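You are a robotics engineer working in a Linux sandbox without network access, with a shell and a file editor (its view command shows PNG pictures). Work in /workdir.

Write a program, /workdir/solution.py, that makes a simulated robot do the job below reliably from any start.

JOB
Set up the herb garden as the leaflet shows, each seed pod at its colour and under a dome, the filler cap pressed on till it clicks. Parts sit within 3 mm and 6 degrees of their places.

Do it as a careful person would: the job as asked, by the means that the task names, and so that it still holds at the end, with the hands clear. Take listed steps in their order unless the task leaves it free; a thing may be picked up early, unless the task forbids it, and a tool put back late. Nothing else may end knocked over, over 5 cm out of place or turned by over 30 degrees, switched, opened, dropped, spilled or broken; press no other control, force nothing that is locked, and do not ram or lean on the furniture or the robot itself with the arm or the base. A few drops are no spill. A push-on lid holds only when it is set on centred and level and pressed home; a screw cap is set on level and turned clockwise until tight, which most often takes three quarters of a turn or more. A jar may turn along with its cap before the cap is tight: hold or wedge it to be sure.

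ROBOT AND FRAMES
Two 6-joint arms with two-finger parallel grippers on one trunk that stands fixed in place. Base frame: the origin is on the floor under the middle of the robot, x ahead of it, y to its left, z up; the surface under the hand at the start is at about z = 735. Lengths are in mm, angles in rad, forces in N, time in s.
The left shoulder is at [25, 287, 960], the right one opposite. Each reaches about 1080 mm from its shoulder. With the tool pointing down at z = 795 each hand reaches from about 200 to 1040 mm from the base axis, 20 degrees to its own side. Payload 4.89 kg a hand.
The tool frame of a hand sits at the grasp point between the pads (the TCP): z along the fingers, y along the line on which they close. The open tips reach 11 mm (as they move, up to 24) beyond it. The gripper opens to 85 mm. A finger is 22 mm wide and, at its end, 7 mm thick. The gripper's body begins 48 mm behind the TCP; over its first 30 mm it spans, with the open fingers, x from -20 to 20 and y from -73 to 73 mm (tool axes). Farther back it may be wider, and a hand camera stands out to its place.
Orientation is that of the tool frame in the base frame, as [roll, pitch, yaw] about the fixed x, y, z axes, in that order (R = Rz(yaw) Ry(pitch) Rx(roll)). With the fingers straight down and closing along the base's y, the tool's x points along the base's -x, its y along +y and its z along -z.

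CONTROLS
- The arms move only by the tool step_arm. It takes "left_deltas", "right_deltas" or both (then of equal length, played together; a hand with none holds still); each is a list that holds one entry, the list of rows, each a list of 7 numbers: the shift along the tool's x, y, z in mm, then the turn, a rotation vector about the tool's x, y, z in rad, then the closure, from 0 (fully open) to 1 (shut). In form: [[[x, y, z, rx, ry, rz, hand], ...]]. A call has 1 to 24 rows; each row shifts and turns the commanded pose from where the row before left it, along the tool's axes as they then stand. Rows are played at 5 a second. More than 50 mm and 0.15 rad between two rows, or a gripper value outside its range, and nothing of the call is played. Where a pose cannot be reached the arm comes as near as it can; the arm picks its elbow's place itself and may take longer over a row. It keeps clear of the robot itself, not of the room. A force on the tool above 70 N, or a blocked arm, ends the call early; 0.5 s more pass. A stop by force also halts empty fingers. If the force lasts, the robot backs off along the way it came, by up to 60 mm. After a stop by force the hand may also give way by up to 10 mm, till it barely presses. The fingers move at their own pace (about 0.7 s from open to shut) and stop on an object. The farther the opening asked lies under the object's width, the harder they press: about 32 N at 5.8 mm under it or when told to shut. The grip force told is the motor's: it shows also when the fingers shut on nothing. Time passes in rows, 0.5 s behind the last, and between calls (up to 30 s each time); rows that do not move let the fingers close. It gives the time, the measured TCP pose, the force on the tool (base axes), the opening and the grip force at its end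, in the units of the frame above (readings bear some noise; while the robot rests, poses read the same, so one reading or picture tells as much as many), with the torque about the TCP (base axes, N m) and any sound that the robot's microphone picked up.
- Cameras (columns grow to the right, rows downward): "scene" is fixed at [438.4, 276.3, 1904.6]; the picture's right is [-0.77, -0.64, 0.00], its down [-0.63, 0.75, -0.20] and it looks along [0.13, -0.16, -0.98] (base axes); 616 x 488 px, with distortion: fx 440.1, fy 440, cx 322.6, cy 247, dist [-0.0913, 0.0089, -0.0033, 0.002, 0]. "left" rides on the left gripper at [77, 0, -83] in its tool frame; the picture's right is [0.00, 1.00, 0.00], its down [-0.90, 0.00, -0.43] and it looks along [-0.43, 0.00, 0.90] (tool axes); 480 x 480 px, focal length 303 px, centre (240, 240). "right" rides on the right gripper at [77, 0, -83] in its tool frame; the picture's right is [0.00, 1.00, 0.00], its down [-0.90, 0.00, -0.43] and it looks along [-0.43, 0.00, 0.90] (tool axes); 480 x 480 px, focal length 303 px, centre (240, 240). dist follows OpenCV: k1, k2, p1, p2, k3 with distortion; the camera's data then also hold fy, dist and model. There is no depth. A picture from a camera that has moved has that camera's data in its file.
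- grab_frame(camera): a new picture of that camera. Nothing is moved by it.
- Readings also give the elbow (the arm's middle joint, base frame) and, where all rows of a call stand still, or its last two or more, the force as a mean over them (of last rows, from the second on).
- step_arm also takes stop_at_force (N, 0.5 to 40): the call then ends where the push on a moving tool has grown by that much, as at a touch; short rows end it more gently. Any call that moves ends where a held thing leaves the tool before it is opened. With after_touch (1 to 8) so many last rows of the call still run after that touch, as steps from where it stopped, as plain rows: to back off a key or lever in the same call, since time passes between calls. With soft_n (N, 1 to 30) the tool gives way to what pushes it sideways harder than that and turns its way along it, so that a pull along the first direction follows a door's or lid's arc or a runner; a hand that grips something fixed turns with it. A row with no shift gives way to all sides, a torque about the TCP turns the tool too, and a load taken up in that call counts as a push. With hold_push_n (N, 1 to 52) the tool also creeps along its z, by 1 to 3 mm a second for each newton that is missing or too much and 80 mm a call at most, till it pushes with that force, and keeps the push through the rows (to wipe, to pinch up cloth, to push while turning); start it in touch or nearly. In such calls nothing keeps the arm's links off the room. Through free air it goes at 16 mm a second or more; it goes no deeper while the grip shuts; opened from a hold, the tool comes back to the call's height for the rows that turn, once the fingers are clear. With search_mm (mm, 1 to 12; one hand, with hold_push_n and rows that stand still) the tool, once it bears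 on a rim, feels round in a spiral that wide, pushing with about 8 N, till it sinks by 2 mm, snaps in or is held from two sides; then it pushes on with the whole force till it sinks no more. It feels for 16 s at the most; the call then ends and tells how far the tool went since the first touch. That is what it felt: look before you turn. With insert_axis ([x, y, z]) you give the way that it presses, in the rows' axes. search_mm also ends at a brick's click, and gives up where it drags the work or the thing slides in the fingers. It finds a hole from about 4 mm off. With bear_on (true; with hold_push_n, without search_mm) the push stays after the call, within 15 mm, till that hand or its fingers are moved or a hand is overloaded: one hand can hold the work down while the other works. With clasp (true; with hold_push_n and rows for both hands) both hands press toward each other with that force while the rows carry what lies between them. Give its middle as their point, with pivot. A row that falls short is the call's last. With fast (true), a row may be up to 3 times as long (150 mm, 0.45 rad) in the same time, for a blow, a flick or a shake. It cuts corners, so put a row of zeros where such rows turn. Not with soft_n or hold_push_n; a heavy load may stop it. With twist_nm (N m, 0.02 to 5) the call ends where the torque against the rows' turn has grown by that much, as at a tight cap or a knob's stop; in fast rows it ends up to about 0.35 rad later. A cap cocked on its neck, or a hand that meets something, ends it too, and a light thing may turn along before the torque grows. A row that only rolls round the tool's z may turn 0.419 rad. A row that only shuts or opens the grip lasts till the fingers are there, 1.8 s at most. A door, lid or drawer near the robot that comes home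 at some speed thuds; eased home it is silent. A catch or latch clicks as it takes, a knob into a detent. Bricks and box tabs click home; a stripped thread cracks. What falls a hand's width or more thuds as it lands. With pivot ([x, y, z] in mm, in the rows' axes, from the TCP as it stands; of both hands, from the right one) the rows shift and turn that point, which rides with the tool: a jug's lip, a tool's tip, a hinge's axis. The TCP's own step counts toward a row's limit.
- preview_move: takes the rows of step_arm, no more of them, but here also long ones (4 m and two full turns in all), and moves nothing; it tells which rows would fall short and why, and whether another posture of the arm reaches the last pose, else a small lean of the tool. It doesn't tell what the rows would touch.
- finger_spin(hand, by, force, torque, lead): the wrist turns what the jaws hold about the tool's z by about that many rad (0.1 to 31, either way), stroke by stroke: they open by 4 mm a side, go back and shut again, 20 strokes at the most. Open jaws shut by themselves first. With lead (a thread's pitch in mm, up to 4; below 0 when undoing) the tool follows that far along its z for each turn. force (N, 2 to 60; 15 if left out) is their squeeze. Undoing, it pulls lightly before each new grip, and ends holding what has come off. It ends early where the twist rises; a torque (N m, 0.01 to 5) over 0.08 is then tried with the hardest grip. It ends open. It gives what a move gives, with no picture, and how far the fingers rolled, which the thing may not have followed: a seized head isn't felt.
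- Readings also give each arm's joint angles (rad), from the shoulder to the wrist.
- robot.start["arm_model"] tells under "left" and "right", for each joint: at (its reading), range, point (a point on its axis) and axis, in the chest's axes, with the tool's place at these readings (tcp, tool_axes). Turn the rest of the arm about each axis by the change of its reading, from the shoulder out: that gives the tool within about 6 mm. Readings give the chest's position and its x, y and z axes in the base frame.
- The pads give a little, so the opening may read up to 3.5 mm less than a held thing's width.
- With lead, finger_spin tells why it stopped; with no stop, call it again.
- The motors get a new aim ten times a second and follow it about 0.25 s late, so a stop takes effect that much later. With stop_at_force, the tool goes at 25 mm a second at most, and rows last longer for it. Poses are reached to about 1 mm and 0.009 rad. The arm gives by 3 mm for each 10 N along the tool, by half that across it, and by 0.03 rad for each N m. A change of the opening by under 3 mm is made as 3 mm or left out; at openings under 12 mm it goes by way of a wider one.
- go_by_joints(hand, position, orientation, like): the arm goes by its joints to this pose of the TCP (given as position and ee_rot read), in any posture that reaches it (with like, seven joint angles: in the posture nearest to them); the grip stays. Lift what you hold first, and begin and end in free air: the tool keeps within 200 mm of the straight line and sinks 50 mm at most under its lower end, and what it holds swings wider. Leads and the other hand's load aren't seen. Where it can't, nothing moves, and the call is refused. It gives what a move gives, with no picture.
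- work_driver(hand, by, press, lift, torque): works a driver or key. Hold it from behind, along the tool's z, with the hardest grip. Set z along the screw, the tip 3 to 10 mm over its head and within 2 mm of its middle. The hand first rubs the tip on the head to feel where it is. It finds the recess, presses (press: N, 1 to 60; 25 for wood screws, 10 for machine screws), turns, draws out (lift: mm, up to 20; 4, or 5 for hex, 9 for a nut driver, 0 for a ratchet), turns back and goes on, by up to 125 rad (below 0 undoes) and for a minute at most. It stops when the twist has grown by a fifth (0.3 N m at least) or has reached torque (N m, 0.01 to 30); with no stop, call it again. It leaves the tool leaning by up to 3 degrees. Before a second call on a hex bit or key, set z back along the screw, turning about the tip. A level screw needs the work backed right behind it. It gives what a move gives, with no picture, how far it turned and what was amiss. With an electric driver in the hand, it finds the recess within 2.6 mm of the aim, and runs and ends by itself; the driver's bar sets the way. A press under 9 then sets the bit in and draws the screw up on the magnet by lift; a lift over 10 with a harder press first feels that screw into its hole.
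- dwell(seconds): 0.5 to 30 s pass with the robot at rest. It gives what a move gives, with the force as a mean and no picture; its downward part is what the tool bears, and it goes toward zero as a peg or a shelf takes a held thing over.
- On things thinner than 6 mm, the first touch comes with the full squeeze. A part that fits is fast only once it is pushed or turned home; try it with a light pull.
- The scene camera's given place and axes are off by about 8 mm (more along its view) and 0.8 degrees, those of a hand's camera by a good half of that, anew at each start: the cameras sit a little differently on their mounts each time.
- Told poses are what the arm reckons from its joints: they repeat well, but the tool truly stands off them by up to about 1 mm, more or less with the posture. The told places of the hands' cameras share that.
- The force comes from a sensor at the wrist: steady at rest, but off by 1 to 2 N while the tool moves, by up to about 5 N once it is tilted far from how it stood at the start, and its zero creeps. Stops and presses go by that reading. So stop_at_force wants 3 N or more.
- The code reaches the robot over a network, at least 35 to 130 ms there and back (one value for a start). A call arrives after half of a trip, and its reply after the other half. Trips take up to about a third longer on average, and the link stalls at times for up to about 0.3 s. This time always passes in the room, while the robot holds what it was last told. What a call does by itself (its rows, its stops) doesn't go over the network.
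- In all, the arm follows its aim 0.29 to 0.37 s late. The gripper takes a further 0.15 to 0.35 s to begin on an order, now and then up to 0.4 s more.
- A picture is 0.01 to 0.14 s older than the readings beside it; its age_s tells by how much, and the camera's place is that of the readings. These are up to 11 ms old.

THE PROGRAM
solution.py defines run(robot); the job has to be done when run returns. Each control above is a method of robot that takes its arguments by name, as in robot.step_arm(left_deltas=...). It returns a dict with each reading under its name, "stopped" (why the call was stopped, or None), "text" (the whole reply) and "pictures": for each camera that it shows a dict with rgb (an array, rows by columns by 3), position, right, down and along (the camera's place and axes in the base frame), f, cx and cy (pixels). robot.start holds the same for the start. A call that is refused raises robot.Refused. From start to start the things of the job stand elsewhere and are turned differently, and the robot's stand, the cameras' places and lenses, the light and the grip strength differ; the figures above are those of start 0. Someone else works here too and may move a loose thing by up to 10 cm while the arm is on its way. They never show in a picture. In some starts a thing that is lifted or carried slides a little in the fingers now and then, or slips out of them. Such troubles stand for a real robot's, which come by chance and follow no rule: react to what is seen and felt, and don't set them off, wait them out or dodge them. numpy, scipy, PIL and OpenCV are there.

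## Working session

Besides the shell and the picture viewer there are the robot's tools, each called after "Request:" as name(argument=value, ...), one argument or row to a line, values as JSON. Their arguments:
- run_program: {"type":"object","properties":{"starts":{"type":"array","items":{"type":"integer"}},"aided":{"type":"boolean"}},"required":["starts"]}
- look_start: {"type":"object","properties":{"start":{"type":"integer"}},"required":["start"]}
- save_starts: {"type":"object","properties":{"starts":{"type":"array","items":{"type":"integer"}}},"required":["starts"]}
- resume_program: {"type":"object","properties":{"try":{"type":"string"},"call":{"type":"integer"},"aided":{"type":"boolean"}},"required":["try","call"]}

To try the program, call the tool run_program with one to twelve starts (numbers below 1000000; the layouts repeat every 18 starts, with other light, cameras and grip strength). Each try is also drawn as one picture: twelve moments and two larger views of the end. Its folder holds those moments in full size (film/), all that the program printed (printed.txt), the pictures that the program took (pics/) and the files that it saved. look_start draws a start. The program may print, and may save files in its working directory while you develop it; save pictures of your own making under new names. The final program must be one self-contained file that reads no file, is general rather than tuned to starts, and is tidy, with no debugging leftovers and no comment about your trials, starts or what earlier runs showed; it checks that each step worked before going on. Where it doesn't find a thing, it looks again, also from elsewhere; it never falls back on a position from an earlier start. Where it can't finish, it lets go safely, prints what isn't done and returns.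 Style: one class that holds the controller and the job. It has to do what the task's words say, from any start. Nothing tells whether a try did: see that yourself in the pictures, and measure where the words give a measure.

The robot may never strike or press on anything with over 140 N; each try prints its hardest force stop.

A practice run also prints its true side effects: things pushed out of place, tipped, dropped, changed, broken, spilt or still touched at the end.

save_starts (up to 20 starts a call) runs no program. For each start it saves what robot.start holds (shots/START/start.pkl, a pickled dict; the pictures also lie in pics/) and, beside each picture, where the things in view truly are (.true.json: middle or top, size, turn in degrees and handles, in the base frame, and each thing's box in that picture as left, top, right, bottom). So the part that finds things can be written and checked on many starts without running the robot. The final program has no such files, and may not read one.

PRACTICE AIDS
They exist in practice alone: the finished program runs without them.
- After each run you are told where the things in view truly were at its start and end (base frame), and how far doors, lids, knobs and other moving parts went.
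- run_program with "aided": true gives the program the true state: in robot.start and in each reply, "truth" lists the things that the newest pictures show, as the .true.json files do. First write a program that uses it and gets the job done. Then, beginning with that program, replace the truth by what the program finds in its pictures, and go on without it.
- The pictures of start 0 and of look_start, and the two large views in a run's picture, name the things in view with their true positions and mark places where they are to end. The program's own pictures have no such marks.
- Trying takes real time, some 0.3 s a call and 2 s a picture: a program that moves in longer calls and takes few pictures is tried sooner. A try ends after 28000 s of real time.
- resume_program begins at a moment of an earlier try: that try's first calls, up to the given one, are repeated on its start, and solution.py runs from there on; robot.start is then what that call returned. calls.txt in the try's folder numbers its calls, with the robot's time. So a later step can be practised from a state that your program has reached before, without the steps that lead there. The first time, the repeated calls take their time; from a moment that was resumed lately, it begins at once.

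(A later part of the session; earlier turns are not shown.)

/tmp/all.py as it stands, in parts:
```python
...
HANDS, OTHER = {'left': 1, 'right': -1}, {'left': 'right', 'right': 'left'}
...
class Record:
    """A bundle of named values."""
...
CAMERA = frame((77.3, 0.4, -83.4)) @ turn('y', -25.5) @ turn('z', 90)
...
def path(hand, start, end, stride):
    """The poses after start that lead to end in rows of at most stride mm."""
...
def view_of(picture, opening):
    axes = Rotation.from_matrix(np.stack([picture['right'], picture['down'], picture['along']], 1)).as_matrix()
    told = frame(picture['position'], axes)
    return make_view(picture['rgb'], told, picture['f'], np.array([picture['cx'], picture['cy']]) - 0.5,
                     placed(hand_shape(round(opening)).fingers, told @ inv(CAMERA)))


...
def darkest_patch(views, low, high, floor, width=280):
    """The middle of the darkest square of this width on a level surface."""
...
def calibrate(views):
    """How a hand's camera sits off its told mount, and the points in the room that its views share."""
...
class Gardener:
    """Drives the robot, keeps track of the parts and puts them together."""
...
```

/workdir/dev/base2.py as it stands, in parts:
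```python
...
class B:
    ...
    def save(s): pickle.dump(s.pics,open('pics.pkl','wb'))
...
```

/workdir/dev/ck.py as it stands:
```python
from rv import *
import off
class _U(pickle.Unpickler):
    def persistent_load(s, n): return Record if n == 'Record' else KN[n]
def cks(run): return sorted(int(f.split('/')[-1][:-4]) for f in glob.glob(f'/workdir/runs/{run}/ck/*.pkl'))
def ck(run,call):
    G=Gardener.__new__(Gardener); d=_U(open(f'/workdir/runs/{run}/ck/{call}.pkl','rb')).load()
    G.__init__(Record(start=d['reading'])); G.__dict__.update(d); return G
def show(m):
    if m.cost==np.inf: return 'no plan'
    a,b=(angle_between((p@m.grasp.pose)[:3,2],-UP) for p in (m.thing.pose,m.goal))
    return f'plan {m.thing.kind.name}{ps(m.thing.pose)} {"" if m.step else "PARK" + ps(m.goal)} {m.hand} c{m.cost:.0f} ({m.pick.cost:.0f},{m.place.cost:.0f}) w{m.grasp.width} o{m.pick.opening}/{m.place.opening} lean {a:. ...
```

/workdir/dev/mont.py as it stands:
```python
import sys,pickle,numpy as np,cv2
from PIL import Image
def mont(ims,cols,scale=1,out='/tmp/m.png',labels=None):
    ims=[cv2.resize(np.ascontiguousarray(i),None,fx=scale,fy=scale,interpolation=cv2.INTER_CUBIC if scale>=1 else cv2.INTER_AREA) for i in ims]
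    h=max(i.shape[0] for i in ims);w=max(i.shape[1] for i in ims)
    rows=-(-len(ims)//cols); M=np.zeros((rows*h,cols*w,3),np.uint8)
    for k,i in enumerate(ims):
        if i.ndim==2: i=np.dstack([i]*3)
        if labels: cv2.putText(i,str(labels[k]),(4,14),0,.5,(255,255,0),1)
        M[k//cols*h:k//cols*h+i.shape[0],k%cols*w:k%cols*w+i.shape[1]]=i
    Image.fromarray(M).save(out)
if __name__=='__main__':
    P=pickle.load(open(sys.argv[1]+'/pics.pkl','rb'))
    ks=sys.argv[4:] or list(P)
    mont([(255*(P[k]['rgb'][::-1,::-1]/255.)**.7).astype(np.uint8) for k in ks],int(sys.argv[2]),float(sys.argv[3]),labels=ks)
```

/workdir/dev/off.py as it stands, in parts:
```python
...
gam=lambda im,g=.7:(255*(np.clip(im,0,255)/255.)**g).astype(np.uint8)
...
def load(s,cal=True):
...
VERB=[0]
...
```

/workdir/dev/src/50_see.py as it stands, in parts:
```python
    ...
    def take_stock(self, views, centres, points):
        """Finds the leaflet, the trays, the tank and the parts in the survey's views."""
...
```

View /workdir/runs/023_start50/film.png

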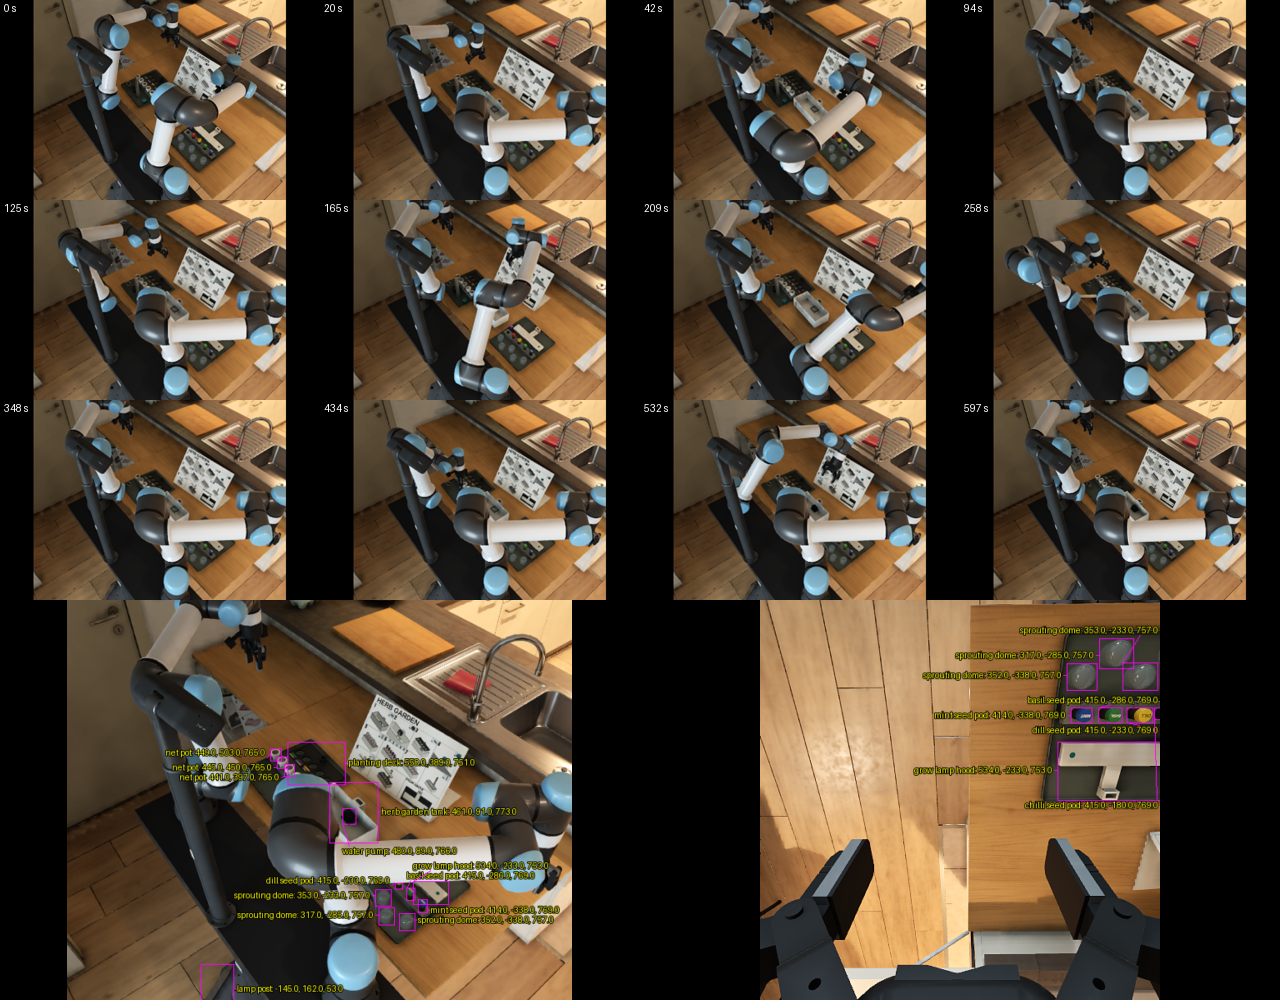

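```bash
cd /workdir/runs/023_start50 && ls . film | head -60 && ls pics | wc -l && cut -c1-200 calls.txt | head -200
```

```text
.:
calls.txt
film
film.png
pics
printed.txt
solution.py

film:
00_0s.png
01_20s.png
02_42s.png
03_94s.png
04_125s.png
05_165s.png
06_209s.png
07_258s.png
08_348s.png
09_434s.png
10_532s.png
11_597s.png
176
1 1.7 s step_arm
2 3.5 s step_arm
3 6.9 s step_arm
4 9.3 s step_arm
5 9.4 s grab_frame
6 12.6 s step_arm
7 12.7 s grab_frame
8 15.4 s step_arm
9 15.5 s grab_frame
10 19.6 s step_arm
11 19.7 s grab_frame
12 23.7 s step_arm
13 23.9 s grab_frame
14 26.1 s step_arm
15 26.2 s grab_frame
16 30.4 s step_arm
17 30.5 s grab_frame
18 35.4 s step_arm
19 39.0 s step_arm
20 39.1 s grab_frame
21 42.3 s step_arm
22 42.4 s grab_frame
23 44.9 s step_arm
24 45.0 s grab_frame
25 49.0 s step_arm
26 49.1 s grab_frame
27 53.2 s step_arm
28 53.3 s grab_frame
29 55.5 s step_arm
30 55.6 s grab_frame
31 59.9 s step_arm
32 60.0 s grab_frame
33 94.0 s step_arm
34 96.8 s step_arm
35 96.9 s grab_frame
36 100.9 s step_arm
37 101.0 s grab_frame
38 105.2 s step_arm
39 105.4 s grab_frame
40 107.6 s step_arm
41 107.7 s grab_frame
42 111.9 s step_arm
43 112.0 s grab_frame
44 124.7 s step_arm
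45 124.8 s grab_frame
46 128.9 s step_arm
47 129.0 s grab_frame
48 133.0 s step_arm
49 133.1 s grab_frame
50 135.3 s step_arm
51 135.4 s grab_frame
52 139.7 s step_arm
53 139.8 s grab_frame
54 156.3 s step_arm
55 160.7 s step_arm
56 160.8 s grab_frame
57 164.6 s step_arm
58 164.7 s grab_frame
59 168.7 s step_arm
60 168.9 s grab_frame
61 171.1 s step_arm
62 171.2 s grab_frame
63 175.4 s step_arm
64 175.6 s grab_frame
65 198.2 s step_arm
66 198.3 s grab_frame
67 202.4 s step_arm
68 202.5 s grab_frame
69 206.5 s step_arm
70 206.6 s grab_frame
71 208.8 s step_arm
72 209.0 s grab_frame
73 213.2 s step_arm
74 213.3 s grab_frame
75 228.2 s step_arm
76 232.2 s step_arm
77 232.3 s grab_frame
78 236.3 s step_arm
79 236.5 s grab_frame
80 240.1 s step_arm
81 240.2 s grab_frame
82 244.7 s step_arm
83 244.8 s grab_frame
84 248.6 s step_arm
85 250.8 s step_arm
86 253.0 s step_arm
87 255.1 s step_arm
88 258.5 s step_arm
89 258.6 s grab_frame
90 262.6 s step_arm
91 262.8 s grab_frame
92 266.8 s step_arm
93 266.9 s grab_frame
94 269.1 s step_arm
95 269.2 s grab_frame
96 273.5 s step_arm
97 273.6 s grab_frame
98 299.5 s step_arm
99 299.6 s grab_frame
100 303.6 s step_arm
101 303.8 s grab_frame
102 307.8 s step_arm
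103 307.9 s grab_frame
104 310.1 s step_arm
105 310.2 s grab_frame
106 314.5 s step_arm
107 314.6 s grab_frame
108 348.1 s step_arm
109 352.6 s step_arm
110 352.7 s grab_frame
111 356.5 s step_arm
112 356.6 s grab_frame
113 360.7 s step_arm
114 360.8 s grab_frame
115 363.0 s step_arm
116 363.1 s grab_frame
117 367.4 s step_arm
118 367.5 s grab_frame
119 388.4 s step_arm
120 391.2 s step_arm
121 391.3 s grab_frame
122 395.4 s step_arm
123 395.5 s grab_frame
124 399.5 s step_arm
125 399.6 s grab_frame
126 401.9 s step_arm
127 402.0 s grab_frame
128 406.2 s step_arm
129 406.3 s grab_frame
130 434.3 s step_arm
131 434.4 s grab_frame
132 438.3 s step_arm
133 440.2 s step_arm
134 440.4 s grab_frame
135 442.7 s step_arm
136 446.7 s step_arm
137 446.8 s grab_frame
138 448.4 s step_arm
139 450.8 s step_arm
140 452.3 s step_arm
141 454.3 s step_arm
142 456.5 s step_arm
143 456.6 s grab_frame
144 459.9 s step_arm
145 460.0 s grab_frame
146 464.1 s step_arm
147 464.2 s grab_frame
148 467.8 s step_arm
149 467.9 s grab_frame
150 470.5 s step_arm
151 470.6 s grab_frame
152 474.4 s step_arm
153 474.6 s grab_frame
154 478.6 s step_arm
155 478.7 s grab_frame
156 480.9 s step_arm
157 481.0 s grab_frame
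158 485.3 s step_arm
159 485.4 s grab_frame
160 489.3 s step_arm
161 489.5 s grab_frame
162 493.3 s step_arm
163 493.4 s grab_frame
164 497.4 s step_arm
165 497.5 s grab_frame
166 499.9 s step_arm
167 500.1 s grab_frame
168 504.3 s step_arm
169 504.4 s grab_frame
170 531.6 s step_arm
171 531.7 s grab_frame
172 535.7 s step_arm
173 535.8 s grab_frame
174 539.5 s step_arm
175 539.6 s grab_frame
176 546.9 s step_arm
177 547.0 s grab_frame
178 550.8 s step_arm
179 550.9 s grab_frame
180 555.0 s step_arm
181 555.1 s grab_frame
182 557.3 s step_arm
183 557.4 s grab_frame
184 561.7 s step_arm
185 561.8 s grab_frame
186 582.2 s step_arm
187 582.3 s grab_frame
188 586.2 s step_arm
189 588.1 s step_arm
190 588.2 s grab_frame
191 590.4 s step_arm
192 592.5 s step_arm
193 596.7 s step_arm
```

```bash
cd /workdir/runs/023_start50 && ls pics | head -8 && python -c "
from PIL import Image
import glob
fs=sorted(glob.glob('film/*.png'))
ims=[Image.open(f) for f in fs]
print(ims[0].size)
sel=[0,1,4,6,7,8]
w,h=ims[0].size
M=Image.new('RGB',(w*3,h*2))
for i,s in enumerate(sel): M.paste(ims[s],((i%3)*w,(i//3)*h))
M.save('/tmp/m.png')
fs=sorted(glob.glob('pics/*.png'))
print(len(fs))
from PIL import ImageDraw
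M=Image.new('RGB',(320*6,320*4))
for i,f in enumerate(fs[:24]):
    im=Image.open(f).resize((320,320)); ImageDraw.Draw(im).text((3,3),f[5:],fill=(255,255,0)); M.paste(im,((i%6)*320,(i//6)*320))
M.save('/tmp/m2.png')
"
```

```text
000_left.json
000_left.png
000_right.json
000_right.png
000_scene.json
000_scene.png
006_left.json
006_left.png
(640, 400)
88
```

View /tmp/m.png

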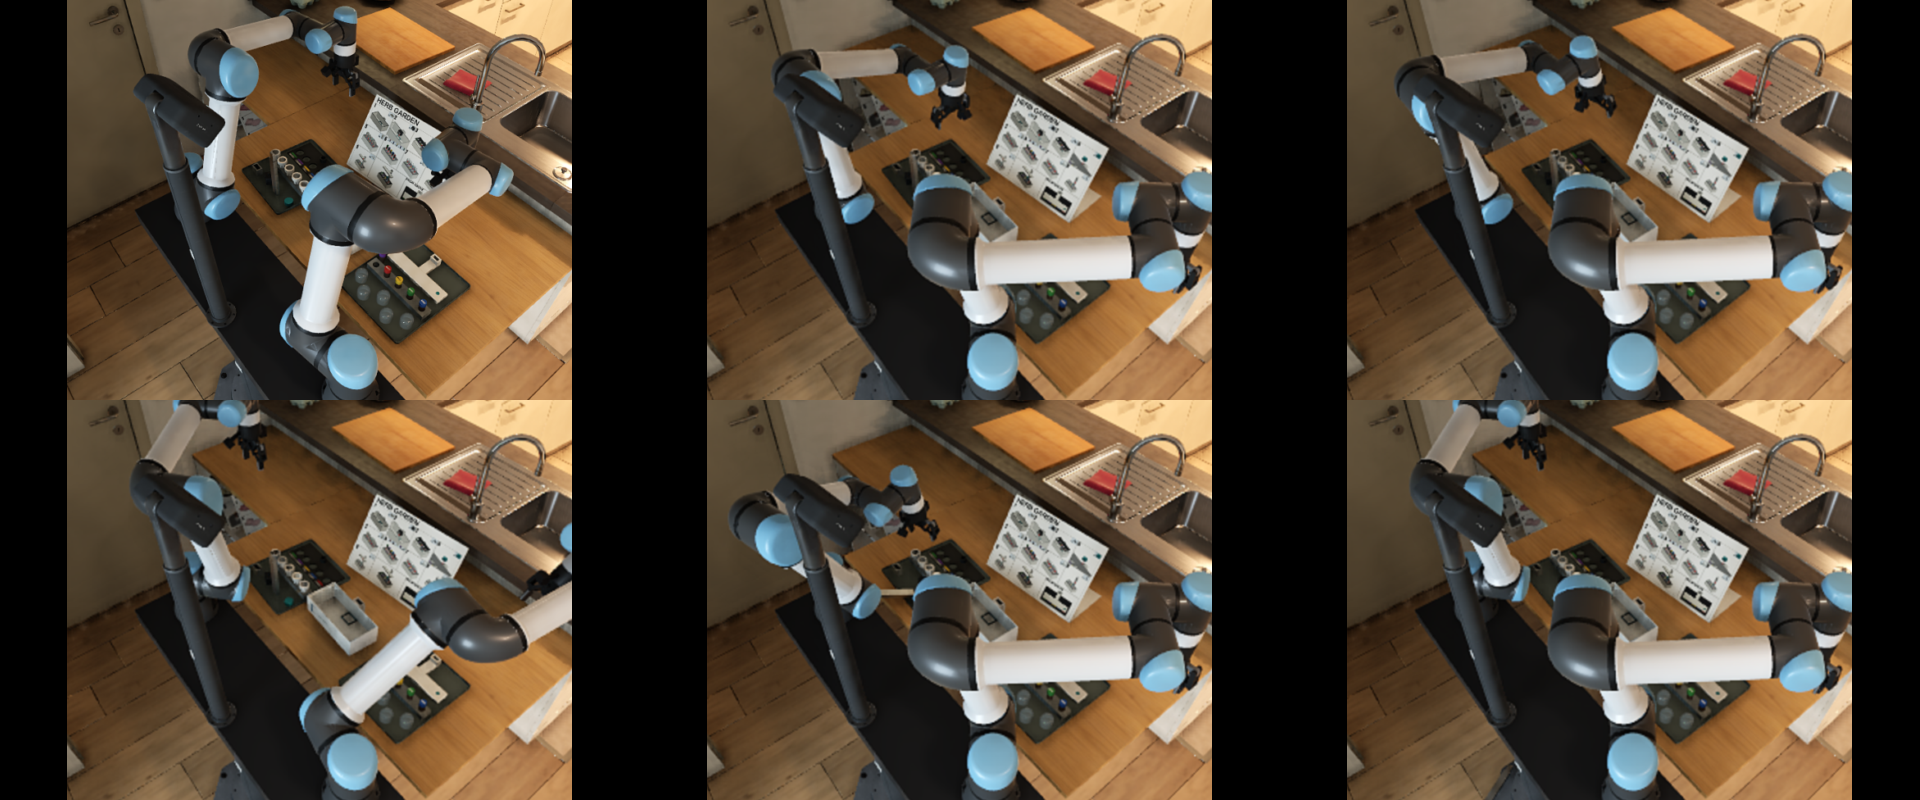

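View /tmp/m2.png

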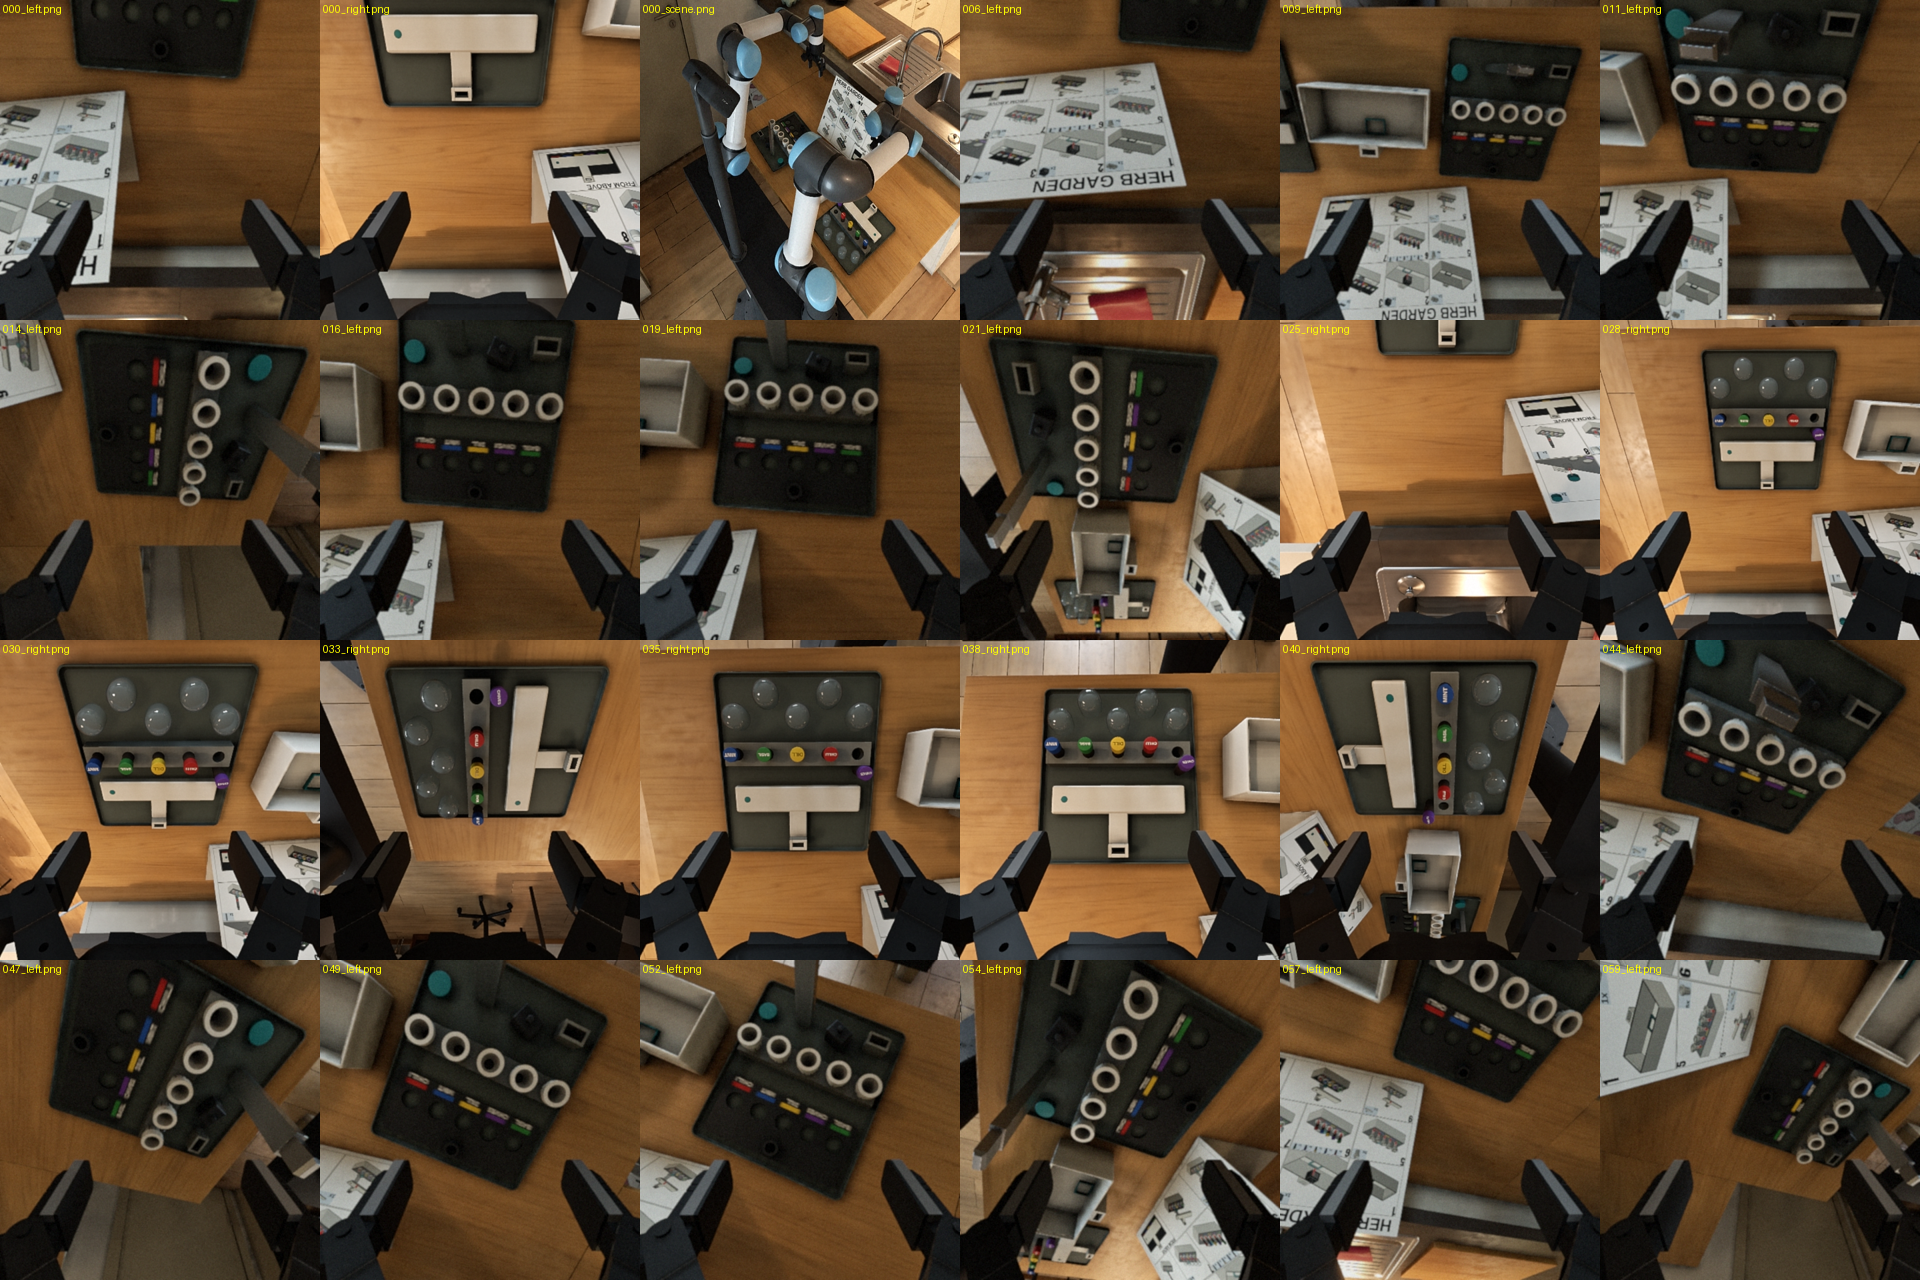

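```bash
cd /workdir/dev && cat ../runs/023_start50/pics/009_left.json; echo; cat t6.py; cat t7.py; cat build.py; ls; ls ../runs | wc -l
```

```text
{"position": [343.0, 250.5, 1234.0], "right": [0.001, 1.0, -0.0005], "down": [0.9025, -0.0006, 0.4307], "along": [0.4307, -0.0009, -0.9025], "f": 303.2, "cx": 240.0, "cy": 240.0, "age_s": 0.027}
from off import *
import off
KN={**TRAYS,**{k.name:k for k in(TANK,PUMP,DECK,CAP,POT,POD,DOME,POST,HOOD)}}
def world(s):
    st=pickle.load(open(f'../shots/{s}/start.pkl','rb')); G=Gardener(Record(start=st))
    f=f'/tmp/w{s}.pkl'
    if not os.path.exists(f):
        W,pts,tr=load(s); L=[]; off.log=lambda *a: L.append(' '.join(a[1:])) if 0 else L.append(a[1][-4:]+str(a[3])) if a[0].strip()=='found' else L.append(str(a))
        t=time.time()
        G.take_stock(list(W.values()),{h:darkest_patch([W[f'o{h[0]}0'],W[f'o{h[0]}1']],(330,sg*320-230),(950,sg*320+230),735) for h,sg in HANDS.items()},pts)
        print(s,f'{time.time()-t:.0f}s',' '.join(l[:200] for l in L),flush=True)
        pickle.dump(([t.pose for t in G.things],G.leaflet),open(f,'wb'))
    P,G.leaflet=pickle.load(open(f,'rb'))
    for t,p in zip(G.things,P): t.last_seen=None if p is None else p[:3,3]
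    for t,p in zip(G.things,P): t.pose=p
    return G
if __name__=='__main__':
  for s in map(int,sys.argv[1:]):
    G=world(s); print('   missing',[t.kind.name for t in G.things if t.pose is None],[ps(inv(G.trays['left'].pose)@t.pose) for t in G.things if t.kind in(POST,PUMP) and t.pose is not None])
from t6 import *
Gardener.parts_for=lambda self,step:self.loose(step.kind)[:1] if step.kind is POD else self.loose(step.kind)
for s in map(int,sys.argv[1:]):
    G=world(s); out=f'== {s} '; t=time.time()
    for st in G.steps:
        for k in range(4):
            m=G.next_move(st)
            if m.cost==np.inf: out+=f'\n  !! {st.kind.name} FAIL\n'; th=G.parts_for(st)[0]; th.pose=G.seat(st); st.part=th; break
            a,b=(angle_between((p@m.grasp.pose)[:3,2],-UP) for p in (m.thing.pose,m.goal))
            if m.step and m.cost<16: out+=f'{m.cost:.0f} '
            else: out+=f'[{m.thing.kind.name[-4:]}{"" if m.step else " PARK"+ps(m.goal)} {m.hand[0]} c{m.cost:.0f} ({m.pick.cost:.0f},{m.place.cost:.0f}) w{m.grasp.width} l{a:.0f}/{b:.0f}] '
            m.thing.pose=m.goal
            if m.step: m.thing.pose=G.seat(st); st.part=m.thing; break
    print(out,f'{time.time()-t:.0f}s',flush=True)
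import sys,glob,re
a=dict(x.split('=') for x in sys.argv[1:])
s=''.join(open(f).read() for f in sorted(glob.glob('/workdir/dev/src/*.py')))
if 'final' in a:
    s=''.join(l for l in s.splitlines(True) if not l.rstrip().endswith('#D'))
else:
    r=list(zip(a['run'].split(','),map(int,a['call'].split(',')))) if 'run' in a else None
    s+=f"\nRESUME={r}\nSTOP_AT={a.get('stop',99)}\n"+open('/workdir/dev/debug.py').read()+(open(a['extra']).read() if 'extra' in a else '')
compile(s,'s','exec'); open('/workdir/solution.py','w').write(s); print(len(s.splitlines()),'lines')
a.py
audit.py
ba.py
base.py
base2.py
build.py
cal004.pkl
ck.py
debug.py
dims.py
dims2.py
dims3.py
ed.py
ev.sh
f1.py
f10.py
f11.py
f2.py
f3.py
f4.py
f5.py
f6.py
f7.py
f8.py
f9.py
geo.py
h1.py
lg.sh
mc.py
mont.py
o1.py
o2.py
off.py
refine.py
rv.py
s1.py
s2.py
s3.py
s4.py
src
t1.py
t2.py
t3.py
t3b.py
t4.py
t5.py
t6.py
t7.py
t8.py
t9.py
96
```

```bash
cd /workdir/dev && cat off.py; cat debug.py; cat rv.py; cat mc.py | head -40; grep -n "#D" src/*.py | cut -c1-220; ls ../runs | tr '\n' ' '; cp -r src /tmp/src_v6
```

```text
import os; os.environ['OMP_NUM_THREADS']='1'; os.environ['OPENBLAS_NUM_THREADS']='1'
import pickle,sys,glob,json,time
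_s=''.join(open(f).read() for f in sorted(glob.glob('/workdir/dev/src/*.py'))); open('/tmp/all.py','w').write(_s); exec(compile(_s,'/tmp/all.py','exec'))
cv2.setNumThreads(1)
from mont import mont
np.set_printoptions(suppress=True,precision=2,linewidth=200)
gam=lambda im,g=.7:(255*(np.clip(im,0,255)/255.)**g).astype(np.uint8)
def at(x,y,z,yaw): return frame((x,y,z))@turn('z',yaw)
F4=np.diag([5,5,5,0,0,.1])[:,[0,1,2,5]]; F6=np.diag([5,5,5,.1,.1,.1]);F3=F4[:,[0,1,3]]
def crop(kind,pose,v,size=460,others=NOTHING,pad=20):
    _,p,n=visible_edges(kind,pose,v,others); uv=project(v,p); a=project(v,apply(pose,kind.edges[:,:3])).clip(0,480); c=(a.min(0)+a.max(0))/2; s=size/((a.max(0)-a.min(0)).max()+pad)
    im=cv2.warpAffine(gam(v.rgb),np.array([[s,0,size/2-s*c[0]],[0,s,size/2-s*c[1]]]),(size,size),flags=cv2.INTER_CUBIC)
    for q in (uv-c)*s+size/2: cv2.circle(im,tuple(np.round(q*8).astype(int)),8,(255,0,0),-1,cv2.LINE_AA,3)
    return im[::-1,::-1].copy()
def overlay(things,v,s=2):
    im=cv2.resize(gam(v.rgb),None,fx=s,fy=s,interpolation=cv2.INTER_CUBIC)
    for i,(kind,pose) in enumerate(things):
        _,p,n=visible_edges(kind,pose,v,NOTHING)
        for q in (project(v,p)+.5)*s-.5: cv2.circle(im,tuple(np.round(q*8).astype(int)),6,[(255,0,0),(0,255,0),(255,0,255),(0,255,255)][i%4],-1,cv2.LINE_AA,3)
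    return im[::-1,::-1].copy()
def load(s,cal=True):
    P=pickle.load(open(f'/workdir/runs/{"005" if s==0 else "006"}_start{s}/pics.pkl','rb'))
    W={k:view_of(c,85) for k,c in P.items() if k!='scene' and k[0]!='g'}
    for k,v in W.items(): v.hand=P[k]['hand']
    f=f'/tmp/cal{s}.pkl'
    if not os.path.exists(f): pickle.dump({h:calibrate([v for v in W.values() if v.hand==h]) for h in HANDS},open(f,'wb'))
    C=pickle.load(open(f,'rb'))
    if cal:
        for v in W.values(): v.pose=v.told@C[v.hand][0]
    tr=json.load(open(f'/workdir/shots/{s}/pics/000_scene.true.json'))['things']
    return W,np.vstack([c[1] for c in C.values()]),tr
VERB=[0]
def log(*a):
    if VERB[0]: print(*a)
def keep_view(*a): pass
def ps(p): return f'({p[0,3]:.1f},{p[1,3]:.1f},{p[2,3]:.1f} y{yaw_of(p):.1f} t{tilt_of(p):.1f})'


# ======== development harness
import pickle, time, os, sys, traceback
np.set_printoptions(suppress=True, precision=2, linewidth=200)
cv2.setNumThreads(1)
_LOG = open('log.txt', 'w'); _CALLS = [0]; _META = []; _TRUTH = []; _FITS = []; _T0 = time.time()
_KINDS = {**TRAYS, **{k.name: k for k in (TANK, PUMP, DECK, CAP, POT, POD, DOME, POST, HOOD)}}
def _kn(k): return next(n for n, v in _KINDS.items() if v is k)
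def log(*a): print(*a, file=_LOG, flush=True)
def ps(p): return f'({p[0,3]:.1f},{p[1,3]:.1f},{p[2,3]:.1f} y{yaw_of(p):.1f} t{tilt_of(p):.1f})'
class _P(pickle.Pickler):
    def persistent_id(s, o):
        if o is Record: return 'Record'
        return next((n for n, v in _KINDS.items() if v is o), None)
class _U(pickle.Unpickler):
    def persistent_load(s, n): return Record if n == 'Record' else _KINDS[n]
class _Stop(BaseException): pass
def checkpoint(G, step):
    i = G.steps.index(step)
    if G.held is None or True: log(f'== step {i} {step.kind.name} call {_CALLS[0]} t={G.reading["time"]:.0f} real={time.time()-_T0:.0f} cpu={time.process_time():.0f}')
    os.makedirs('ck', exist_ok=True)
    _P(open(f'ck/{_CALLS[0]}.pkl', 'wb')).dump({k: v for k, v in G.__dict__.items() if k != 'robot'})
    pickle.dump((_META, _FITS), open('meta.pkl', 'wb'))
    if i >= STOP_AT: raise _Stop
def resume(G):
    if RESUME:
        C = [(_U(open(f'/workdir/runs/{r}/ck/{c}.pkl', 'rb')).load(), c) for r, c in RESUME]
        d, _CALLS[0] = min(C, key=lambda x: abs(x[0]['reading']['time'] - G.robot.start['time']) + sum(norm(np.subtract(x[0]['reading'][h + '_position'], G.robot.start[h + '_position'])) for h in HANDS))
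        G.__dict__.update(d)
        for a, b in zip(G.steps, leaflet_steps()): a.offset = b.offset
        G.reading = G.robot.start
    return RESUME
def keep_view(G, hand, view, picture):
    view.hand = hand; view.n = len(_META); os.makedirs('v', exist_ok=True)
    cv2.imwrite(f'v/{view.n}.png', np.asarray(picture['rgb'])[..., ::-1])
    _META.append(dict({k: v for k, v in picture.items() if k != 'rgb'}, hand=view.hand, fingers=view.fingers, mount=G.mount[view.hand], width=G.width(hand), truth=list(_TRUTH), aim=G.aim[view.hand], call=_CALLS[0], things=[(_kn(t.kind), t.pose) for t in G.things]))
def note_fit(G, tag, thing, pose, view):
    others = G.opaque(thing); sc, n = match(thing.kind, pose, [view], others); R = G.aim[view.hand][:3, :3]
    d = (apply(pose, thing.kind.middle) - apply(thing.pose, thing.kind.middle)) @ R
    r = np.degrees(Rotation.from_matrix(pose[:3, :3] @ thing.pose[:3, :3].T).as_rotvec()) @ R
    tr = ''
    if tag in ('held', 'confirm'):
        c = apply(pose, thing.kind.middle); near = [t for t in _TRUTH if t['name'][-3:] == thing.kind.name[-3:] and norm(t['centre'] - c) < 30]
        if near: t = min(near, key=lambda t: norm(t['centre'] - c)); tr = f" TRUE d={((t['centre'] - c) @ R).round(1)} t{t['tilt']}"
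    log(f'   {tag}#{len(_FITS)} {thing.kind.name} v{view.n} {sc:.2f}/{n} d={d.round(1)} r={r.round(1)}{tr}')
    _FITS.append(dict(tag=tag, kind=_kn(thing.kind), before=thing.pose, pose=pose, view=view.n, others=others, score=sc, count=n, d=d, r=r))
def note_hold(G, thing, before, now, gain, moved, view, score):
    R = view.tool[:3, :3]; p = apply(view.tool, (0, 0, 14)); D = now @ inv(before)
    log(f'   hold {score - gain:.2f} gain {gain:.2f} moved {moved:.1f} d={((apply(D, p) - p) @ R).round(1)} r={(np.degrees(Rotation.from_matrix(D[:3, :3]).as_rotvec()) @ R).round(1)}')
def note_seat(G, step, pose, score, count, fine, views):
    k = step.kind; L = inv(G.seat(step)) @ pose; d = apply(L, k.middle) - k.middle
    log(f'   sits#{len(_FITS)} {k.name} {G.steps.index(step)} v{views[-1].n}x{len(views)} {score:.2f}/{count} d={d.round(1)} y{yaw_of(L):.1f} t{tilt_of(pose):.1f} {"" if fine else "BAD"}')
    _FITS.append(dict(tag='sits', kind=_kn(k), before=G.seat(step), pose=pose, view=views[-1].n, nv=len(views), others=G.opaque(step.part), score=score, count=count, d=d, step=G.steps.index(step)))
def note_move(m):
    if m.cost == np.inf: return log('   no plan')
    a, b = (angle_between((p @ m.grasp.pose)[:3, 2], -UP) for p in (m.thing.pose, m.goal))
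    log(f'   plan {m.thing.kind.name}{ps(m.thing.pose)} {"" if m.step else "PARK" + ps(m.goal)} {m.hand} c{m.cost:.0f} ({m.pick.cost:.0f},{m.place.cost:.0f}) w{m.grasp.width} o{m.pick.opening}/{m.place.opening} lean {a:.0f}/{b:.0f}')
class _Proxy:
    def __init__(s, r): s._r = r; s.start = r.start; s.Refused = r.Refused
    def __getattr__(s, n):
        def call(**k):
            _CALLS[0] += 1
            o = getattr(s._r, n)(**k)
            extra = {a: b for a, b in o.items() if not a.startswith(('left_', 'right_', 'chest', 'stopped')) and 'joints allow' not in a and a not in ('time', 'text', 'stopped', 'pictures', 'truth')}
            if n == 'grab_frame': _TRUTH[:] = o.get('truth') or []
            if o.get('heard'): log('   heard', _CALLS[0], o['heard'])
            return o
        return call
_run = run
def run(robot):
    try: _run(_Proxy(robot))
    except _Stop: pass
    except Exception: log(traceback.format_exc()); print('CRASH', traceback.format_exc()[-200:])
    finally: pickle.dump((_META, _FITS), open('meta.pkl', 'wb')); log(f'END calls {_CALLS[0]} real={time.time()-_T0:.0f} cpu={time.process_time():.0f}')
from off import *
KN={**TRAYS,**{k.name:k for k in(TANK,PUMP,DECK,CAP,POT,POD,DOME,POST,HOOD)}}
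class Run:
    def __init__(s,name):
        s.d=sorted(glob.glob(f'/workdir/runs/{name}*'))[0]; s.meta,s.fits=pickle.load(open(s.d+'/meta.pkl','rb'))
    def view(s,n):
        m=s.meta[n]; v=view_of(dict(m,rgb=cv2.imread(f'{s.d}/v/{n}.png')[...,::-1]),85); v.hand=m['hand']; v.fingers=m['fingers']; v.pose=v.told@m['mount']; v.n=n; v.tool=v.told@inv(CAMERA); return v
    def raw(s,n): return gam(cv2.imread(f'{s.d}/v/{n}.png')[::-1,::-1,::-1])
    def crop(s,i,size=380,pad=40):
        f=s.fits[i]; return crop(KN[f['kind']],f['pose'],s.view(f['view']),size,f['others'],pad)
if __name__=='__main__':
    R=Run(sys.argv[1]); a=sys.argv[3:]
    mont([cv2.resize(R.raw(int(x[1:])),(400,400),interpolation=cv2.INTER_AREA) if x[0]=='v' else R.crop(int(x),400) for x in a],int(sys.argv[2]),labels=a)
def recal(R,ns):
    V=[R.view(n) for n in ns]; M={h:calibrate([v for v in V if v.hand==h])[0] for h in HANDS}
    for m in R.meta: m['mount']=M[m['hand']]
# planner on recombined layouts, with one thing moved at random
from ck import *
import off, copy
off.log=lambda *a:None
RUNS=['011_start0','015_start19','011_start2','015_start21','015_start22','013_start5','015_start24','013_start7','011_start8','013_start9','015_start28','015_start29','014_start12','014_start13','014_start14','015_start15','014_start16','015_start17']
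def base():
    f='/tmp/layouts.pkl'
    if not os.path.exists(f):
        W=[]
        for r in RUNS:
            c=cks(r); G=next(G for G in (ck(r,k) for k in c[1:]) if not G.missing()); W.append(([t.pose for t in G.things],G.leaflet))
        pickle.dump(W,open(f,'wb'))
    return pickle.load(open(f,'rb'))
Gardener.parts_for=lambda self,step:self.loose(step.kind)[:1] if step.kind is POD else self.loose(step.kind)
ST=pickle.load(open('../shots/0/start.pkl','rb'))
def make(seed):
    W=base(); rng=np.random.default_rng(seed); i,j,k,l=rng.integers(18,size=4); G=Gardener(Record(start=ST)); side=dict(STOCK)
    G.leaflet=W[k][1]
    for n,t in enumerate(G.things):
        if n<3: t.pose=W[k][0][n].copy()
        else:
            s,w=(0,W[i][0]) if side[t.kind]=='left' else (1,W[j][0]); t.pose=W[k][0][s]@inv(w[s])@w[n]
        t.last_seen=middle_of(t)
    p=G.tank.pose; G.tank.pose=None; q=nudged(p,np.r_[rng.uniform(-15,15,2),0,0,0,np.radians(yaw_of(W[l][0][2])-yaw_of(p)+rng.uniform(-5,5))],apply(p,TANK.middle))
    G.tank.pose=p if G.impossible(TANK,q,0) or distances(G.leaflet,apply(q,TANK.points),40).min()<35 else q
    return G,rng,(i,j,k,l)
def shove(G,t,rng):
    p=t.pose; t.pose=None
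    for _ in range(200):
        q=nudged(p,np.r_[rng.uniform(30,100)*CIRCLE[rng.integers(36)],0,0,0,rng.uniform(-.3,.3)],apply(p,t.kind.middle)); pts=apply(q,t.kind.points)
        q=raised(q,G.floor_under(apply(q,t.kind.middle))-pts[:,2].min()); pts=apply(q,t.kind.points); room=G.room()
        if distances(room.solids,pts+1.5*UP,2).min()>1 and distances(placed(t.kind.solids,raised(q,1.5)),room.points,2).min()>1 and pts[:,0].min()>G.trays['left'].pose[0,3]-190: t.pose=q; return
    t.pose=p
def dry(seed,upto=99):
    G,rng,tag=make(seed); out=f'== {seed} {[int(a) for a in tag]} '; t0=time.time(); when=rng.choice(20,3,replace=False)
    for n,st in enumerate(G.steps):
        if n==upto: return G
        for k in range(6):
            m=G.next_move(st)
            if m.cost<np.inf and n in when and k==0: shove(G,m.thing,rng); m=G.next_move(st)
src/35_calib.py:17:    log('   pads', pose[:3, 3], np.array(match(pads, pose, [mean], NOTHING)))  #D
src/35_calib.py:55:    log('   mount', amounts, sum(len(p[1]) for p in pairs))  #D
src/40_move.py:44:                if 'changed by as much' not in str(self.reading['stopped']): log('   stop:', str(self.reading['stopped'])[:200], self.force(hand))  #D
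src/40_move.py:59:        if not arrived and not self.reading['stopped']: log('   SHORT', ps(goals[-1]), ps(self.aim[hand]), [l for l in self.reading['text'].split('\n') if 'reach' in l])  #D
src/50_see.py:33:        log('   LOST', thing.kind.name, ps(thing.pose))  #D
src/50_see.py:62:        keep_view(self, hand, view, picture)  #D
src/50_see.py:124:                log('   found', kind.name, ps(found.pose), round(found.score, 2))  #D
src/50_see.py:137:        if self.missing(kind): log('   not found', kind.name, [(ps(f.pose), round(f.score, 2)) for f in sorted(findings, key=lambda f: -f.score) if not self.impossible(kind, f.pose, f.score)][:2])  #D
src/50_see.py:145:        log('   review', kind.name, round(before, 2), round(now, 2), (pose - thing.pose)[:2, 3].round(1))  #D
src/50_see.py:215:        log('   side', view.n, (seen - tank)[:3, 3].round(1), np.array(match(self.assembly(self.garden()), seen, [view], self.opaque(*self.garden()))))  #D
src/50_see.py:230:        log(f'   register v{views[-1].n} {score:.2f}/{count} d={(pose[:3, 3] - tank[:3, 3]).round(1)} yaw {yaw_of(pose) - yaw_of(tank):.2f}')  #D
src/50_see.py:253:        note_seat(self, step, pose, score, count, fine, views)  #D
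src/70_handle.py:9:        note_fit(self, 'confirm', thing, pose, view)  #D
src/70_handle.py:22:        note_hold(self, thing, before, now, gain, moved, views[0], score)  #D
src/70_handle.py:27:        for view in views: note_fit(self, 'held', thing, thing.pose, view)  #D
src/70_handle.py:63:        log('   grip', arrived, self.width(hand), self.reading[hand + '_grasp_force'], self.force(hand))  #D
src/70_handle.py:92:            log('   touch', round(short, 1), (self.aim[hand] - start)[:2, 3].round(1), self.force(hand), self.width(hand), self.reading[hand + '_grasp_force'])  #D
src/70_handle.py:97:                log('   search', self.force(hand), (self.reading['stopped'] or '')[28:50], self.reading.get(f'the {hand} tool went since the first touch'))  #D
src/70_handle.py:126:            log('   aim', (goal[:3, 3] - thing.pose[:3, 3]) @ tool[:3, :3], self.width(hand))  #D
src/70_handle.py:150:        log('   square', np.degrees(angle))  #D
src/70_handle.py:172:        note_fit(self, 'cap', cap, fit(CAP, raised(cap.pose, CAP_STROKE), [view := self.snap(hand)], self.opaque(cap), ANY_WAY[:, 2:3]), view)  #D
src/70_handle.py:176:            log('   press', depth, round(self.measured(hand)[2, 3] - tool[2, 3], 1), self.force(hand), self.heard)  #D
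src/70_handle.py:209:        note_move(move)  #D
src/70_handle.py:230:            checkpoint(self, counted)  #D
src/70_handle.py:237:                log('   MISHAP', mishap)  #D
src/70_handle.py:260:        resume(self)  #D
002_start13 003_start0 004_start0 005_start0 006_start1 006_start10 006_start11 006_start12 006_start2 006_start3 006_start4 006_start5 006_start6 006_start7 006_start8 006_start9 007_start0 008_start6 009_start1 009_start6 010_start1 010_start6 011_start0 011_start10 011_start2 011_start3 011_start7 011_start8 012_start11 012_start3 012_start4 012_start5 012_start7 012_start9 013_start11 013_start3 013_start4 013_start5 013_start7 013_start9 014_start12 014_start13 014_start14 014_start15 014_start16 014_start17 015_start15 015_start17 015_start19 015_start21 015_start22 015_start24 015_start28 015_start29 016_start17 017_start17 018_start17 018_start18 018_start20 018_start23 018_start25 018_start26 018_start27 018_start30 018_start34 018_start39 019_start26 019_start27 019_start31 019_start32 019_start33 019_start36 019_start37 019_start38 020_start27 021_start35 021_start40 021_start41 021_start42 021_start43 021_start44 021_start45 021_start46 021_start47 021_start48 022_start46 023_start49 023_start50 023_start51 023_start52 023_start53 023_start54 023_start55 023_start56 023_start57 023_start58 
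```

```bash
cd /workdir/dev && cat > fr.py <<'EOF'
# replay of runs from their pics/ folder
from off import *
import off
ST=pickle.load(open('../shots/0/start.pkl','rb'))
class Final:
    def __init__(s,name):
        s.d=sorted(glob.glob(f'/workdir/runs/{name}'))[0]; s.name=os.path.basename(s.d)
        s.files=[f for f in sorted(glob.glob(s.d+'/pics/*.png'),key=lambda f:int(os.path.basename(f).split('_')[0])) if '/000_' not in f]
        s.mount=None; f=f'/tmp/fcal_{s.name}.pkl'
        if not os.path.exists(f):
            V=[s.view(n) for n in range(14)]
            pickle.dump({h:calibrate([v for v in V if v.hand==h]) for h in HANDS},open(f,'wb'))
        C=pickle.load(open(f,'rb')); s.mount={h:C[h][0] for h in C}; s.pts=np.vstack([c[1] for c in C.values()])
    def view(s,n,width=85):
        f=s.files[n]; v=view_of(dict(json.load(open(f[:-3]+'json')),rgb=cv2.imread(f)[...,::-1]),width); v.hand=f.split('_')[-1][:-4]; v.n=n
        if s.mount: v.pose=v.told@s.mount[v.hand]
        v.tool=v.told@inv(CAMERA); return v
    def raw(s,n): return gam(cv2.imread(s.files[n])[::-1,::-1,::-1])
    def survey(s):
        G=Gardener(Record(start=ST)); V=[s.view(n) for n in range(14)]
        G.take_stock(V,{h:darkest_patch([v for v in V if v.hand==h][:2],(330,sg*320-230),(950,sg*320+230),735) for h,sg in HANDS.items()},s.pts)
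        return G,V
if __name__=='__main__':
    VERB[0]=1; R=Final(sys.argv[1]); G,V=R.survey()
EOF
python fr.py 023_start50 | cut -c1-200; python - <<'EOF'
import sys; sys.path.insert(0,'/workdir/dev')
from fr import *
R=Final('023_start50')
mont([cv2.resize(R.raw(n),(320,320),interpolation=cv2.INTER_AREA) for n in list(range(34,44))+list(range(57,69))+[83,84]],6,labels=[str(n) for n in list(range(34,44))+list(range(57,69))+[83,84]])
EOF
```

```text
   pads [ 1.77  4.56 -4.35] [ 0.88 84.  ]
   mount [-0.07 -0.26 -0.06] 800
   pads [ 0.53 -0.07  5.45] [ 0.92 84.  ]
   mount [-1.03 -5.    1.81] 526
   found tray (466.5,395.7,734.7 y-94.0 t0.0) 0.54
   found tray (444.4,-234.9,734.9 y-90.2 t0.0) 0.76
   found tank (446.9,90.1,734.9 y-93.9 t0.0) 0.58
   found deck (558.0,388.7,738.7 y-94.2 t0.0) 0.4
   found lamp hood (584.1,-235.1,738.9 y-90.2 t0.0) 0.76
   found net pot (441.1,397.2,738.7 y0.4 t0.0) 0.79
   found net pot (444.9,449.8,738.7 y-0.1 t0.0) 0.79
   found net pot (437.2,344.5,738.7 y1.3 t0.0) 0.77
   found net pot (448.6,502.3,738.7 y-0.0 t0.0) 0.77
   found net pot (433.4,292.2,738.7 y0.1 t0.0) 0.73
   found seed pod (413.9,-234.2,738.9 y0.0 t0.0) 0.7
   found seed pod (414.2,-181.5,738.9 y-0.0 t0.0) 0.64
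   found seed pod (413.4,-340.1,738.9 y-0.3 t0.0) 0.59
   found seed pod (444.6,-124.6,738.9 y1.0 t0.0) 0.58
   found seed pod (413.8,-287.0,738.9 y0.2 t0.0) 0.58
   found filler cap (360.0,289.7,738.7 y1.1 t0.0) 0.66
   found dome (352.9,-128.0,738.9 y-3.2 t0.0) 0.63
   found dome (352.5,-233.7,738.9 y0.7 t0.0) 0.55
   found dome (316.6,-180.9,738.9 y1.3 t0.0) 0.53
   found dome (351.8,-340.1,738.9 y-0.8 t0.0) 0.53
   found dome (315.7,-286.5,738.9 y-0.8 t0.0) 0.52
   not found lamp post [('(352.2,359.7,738.7 y84.2 t0.0)', np.float64(0.4)), ('(412.7,243.2,740.1 y85.8 t90.0)', np.float64(0.27))]
   found pump (366.6,428.4,738.7 y62.9 t0.0) 0.28
```

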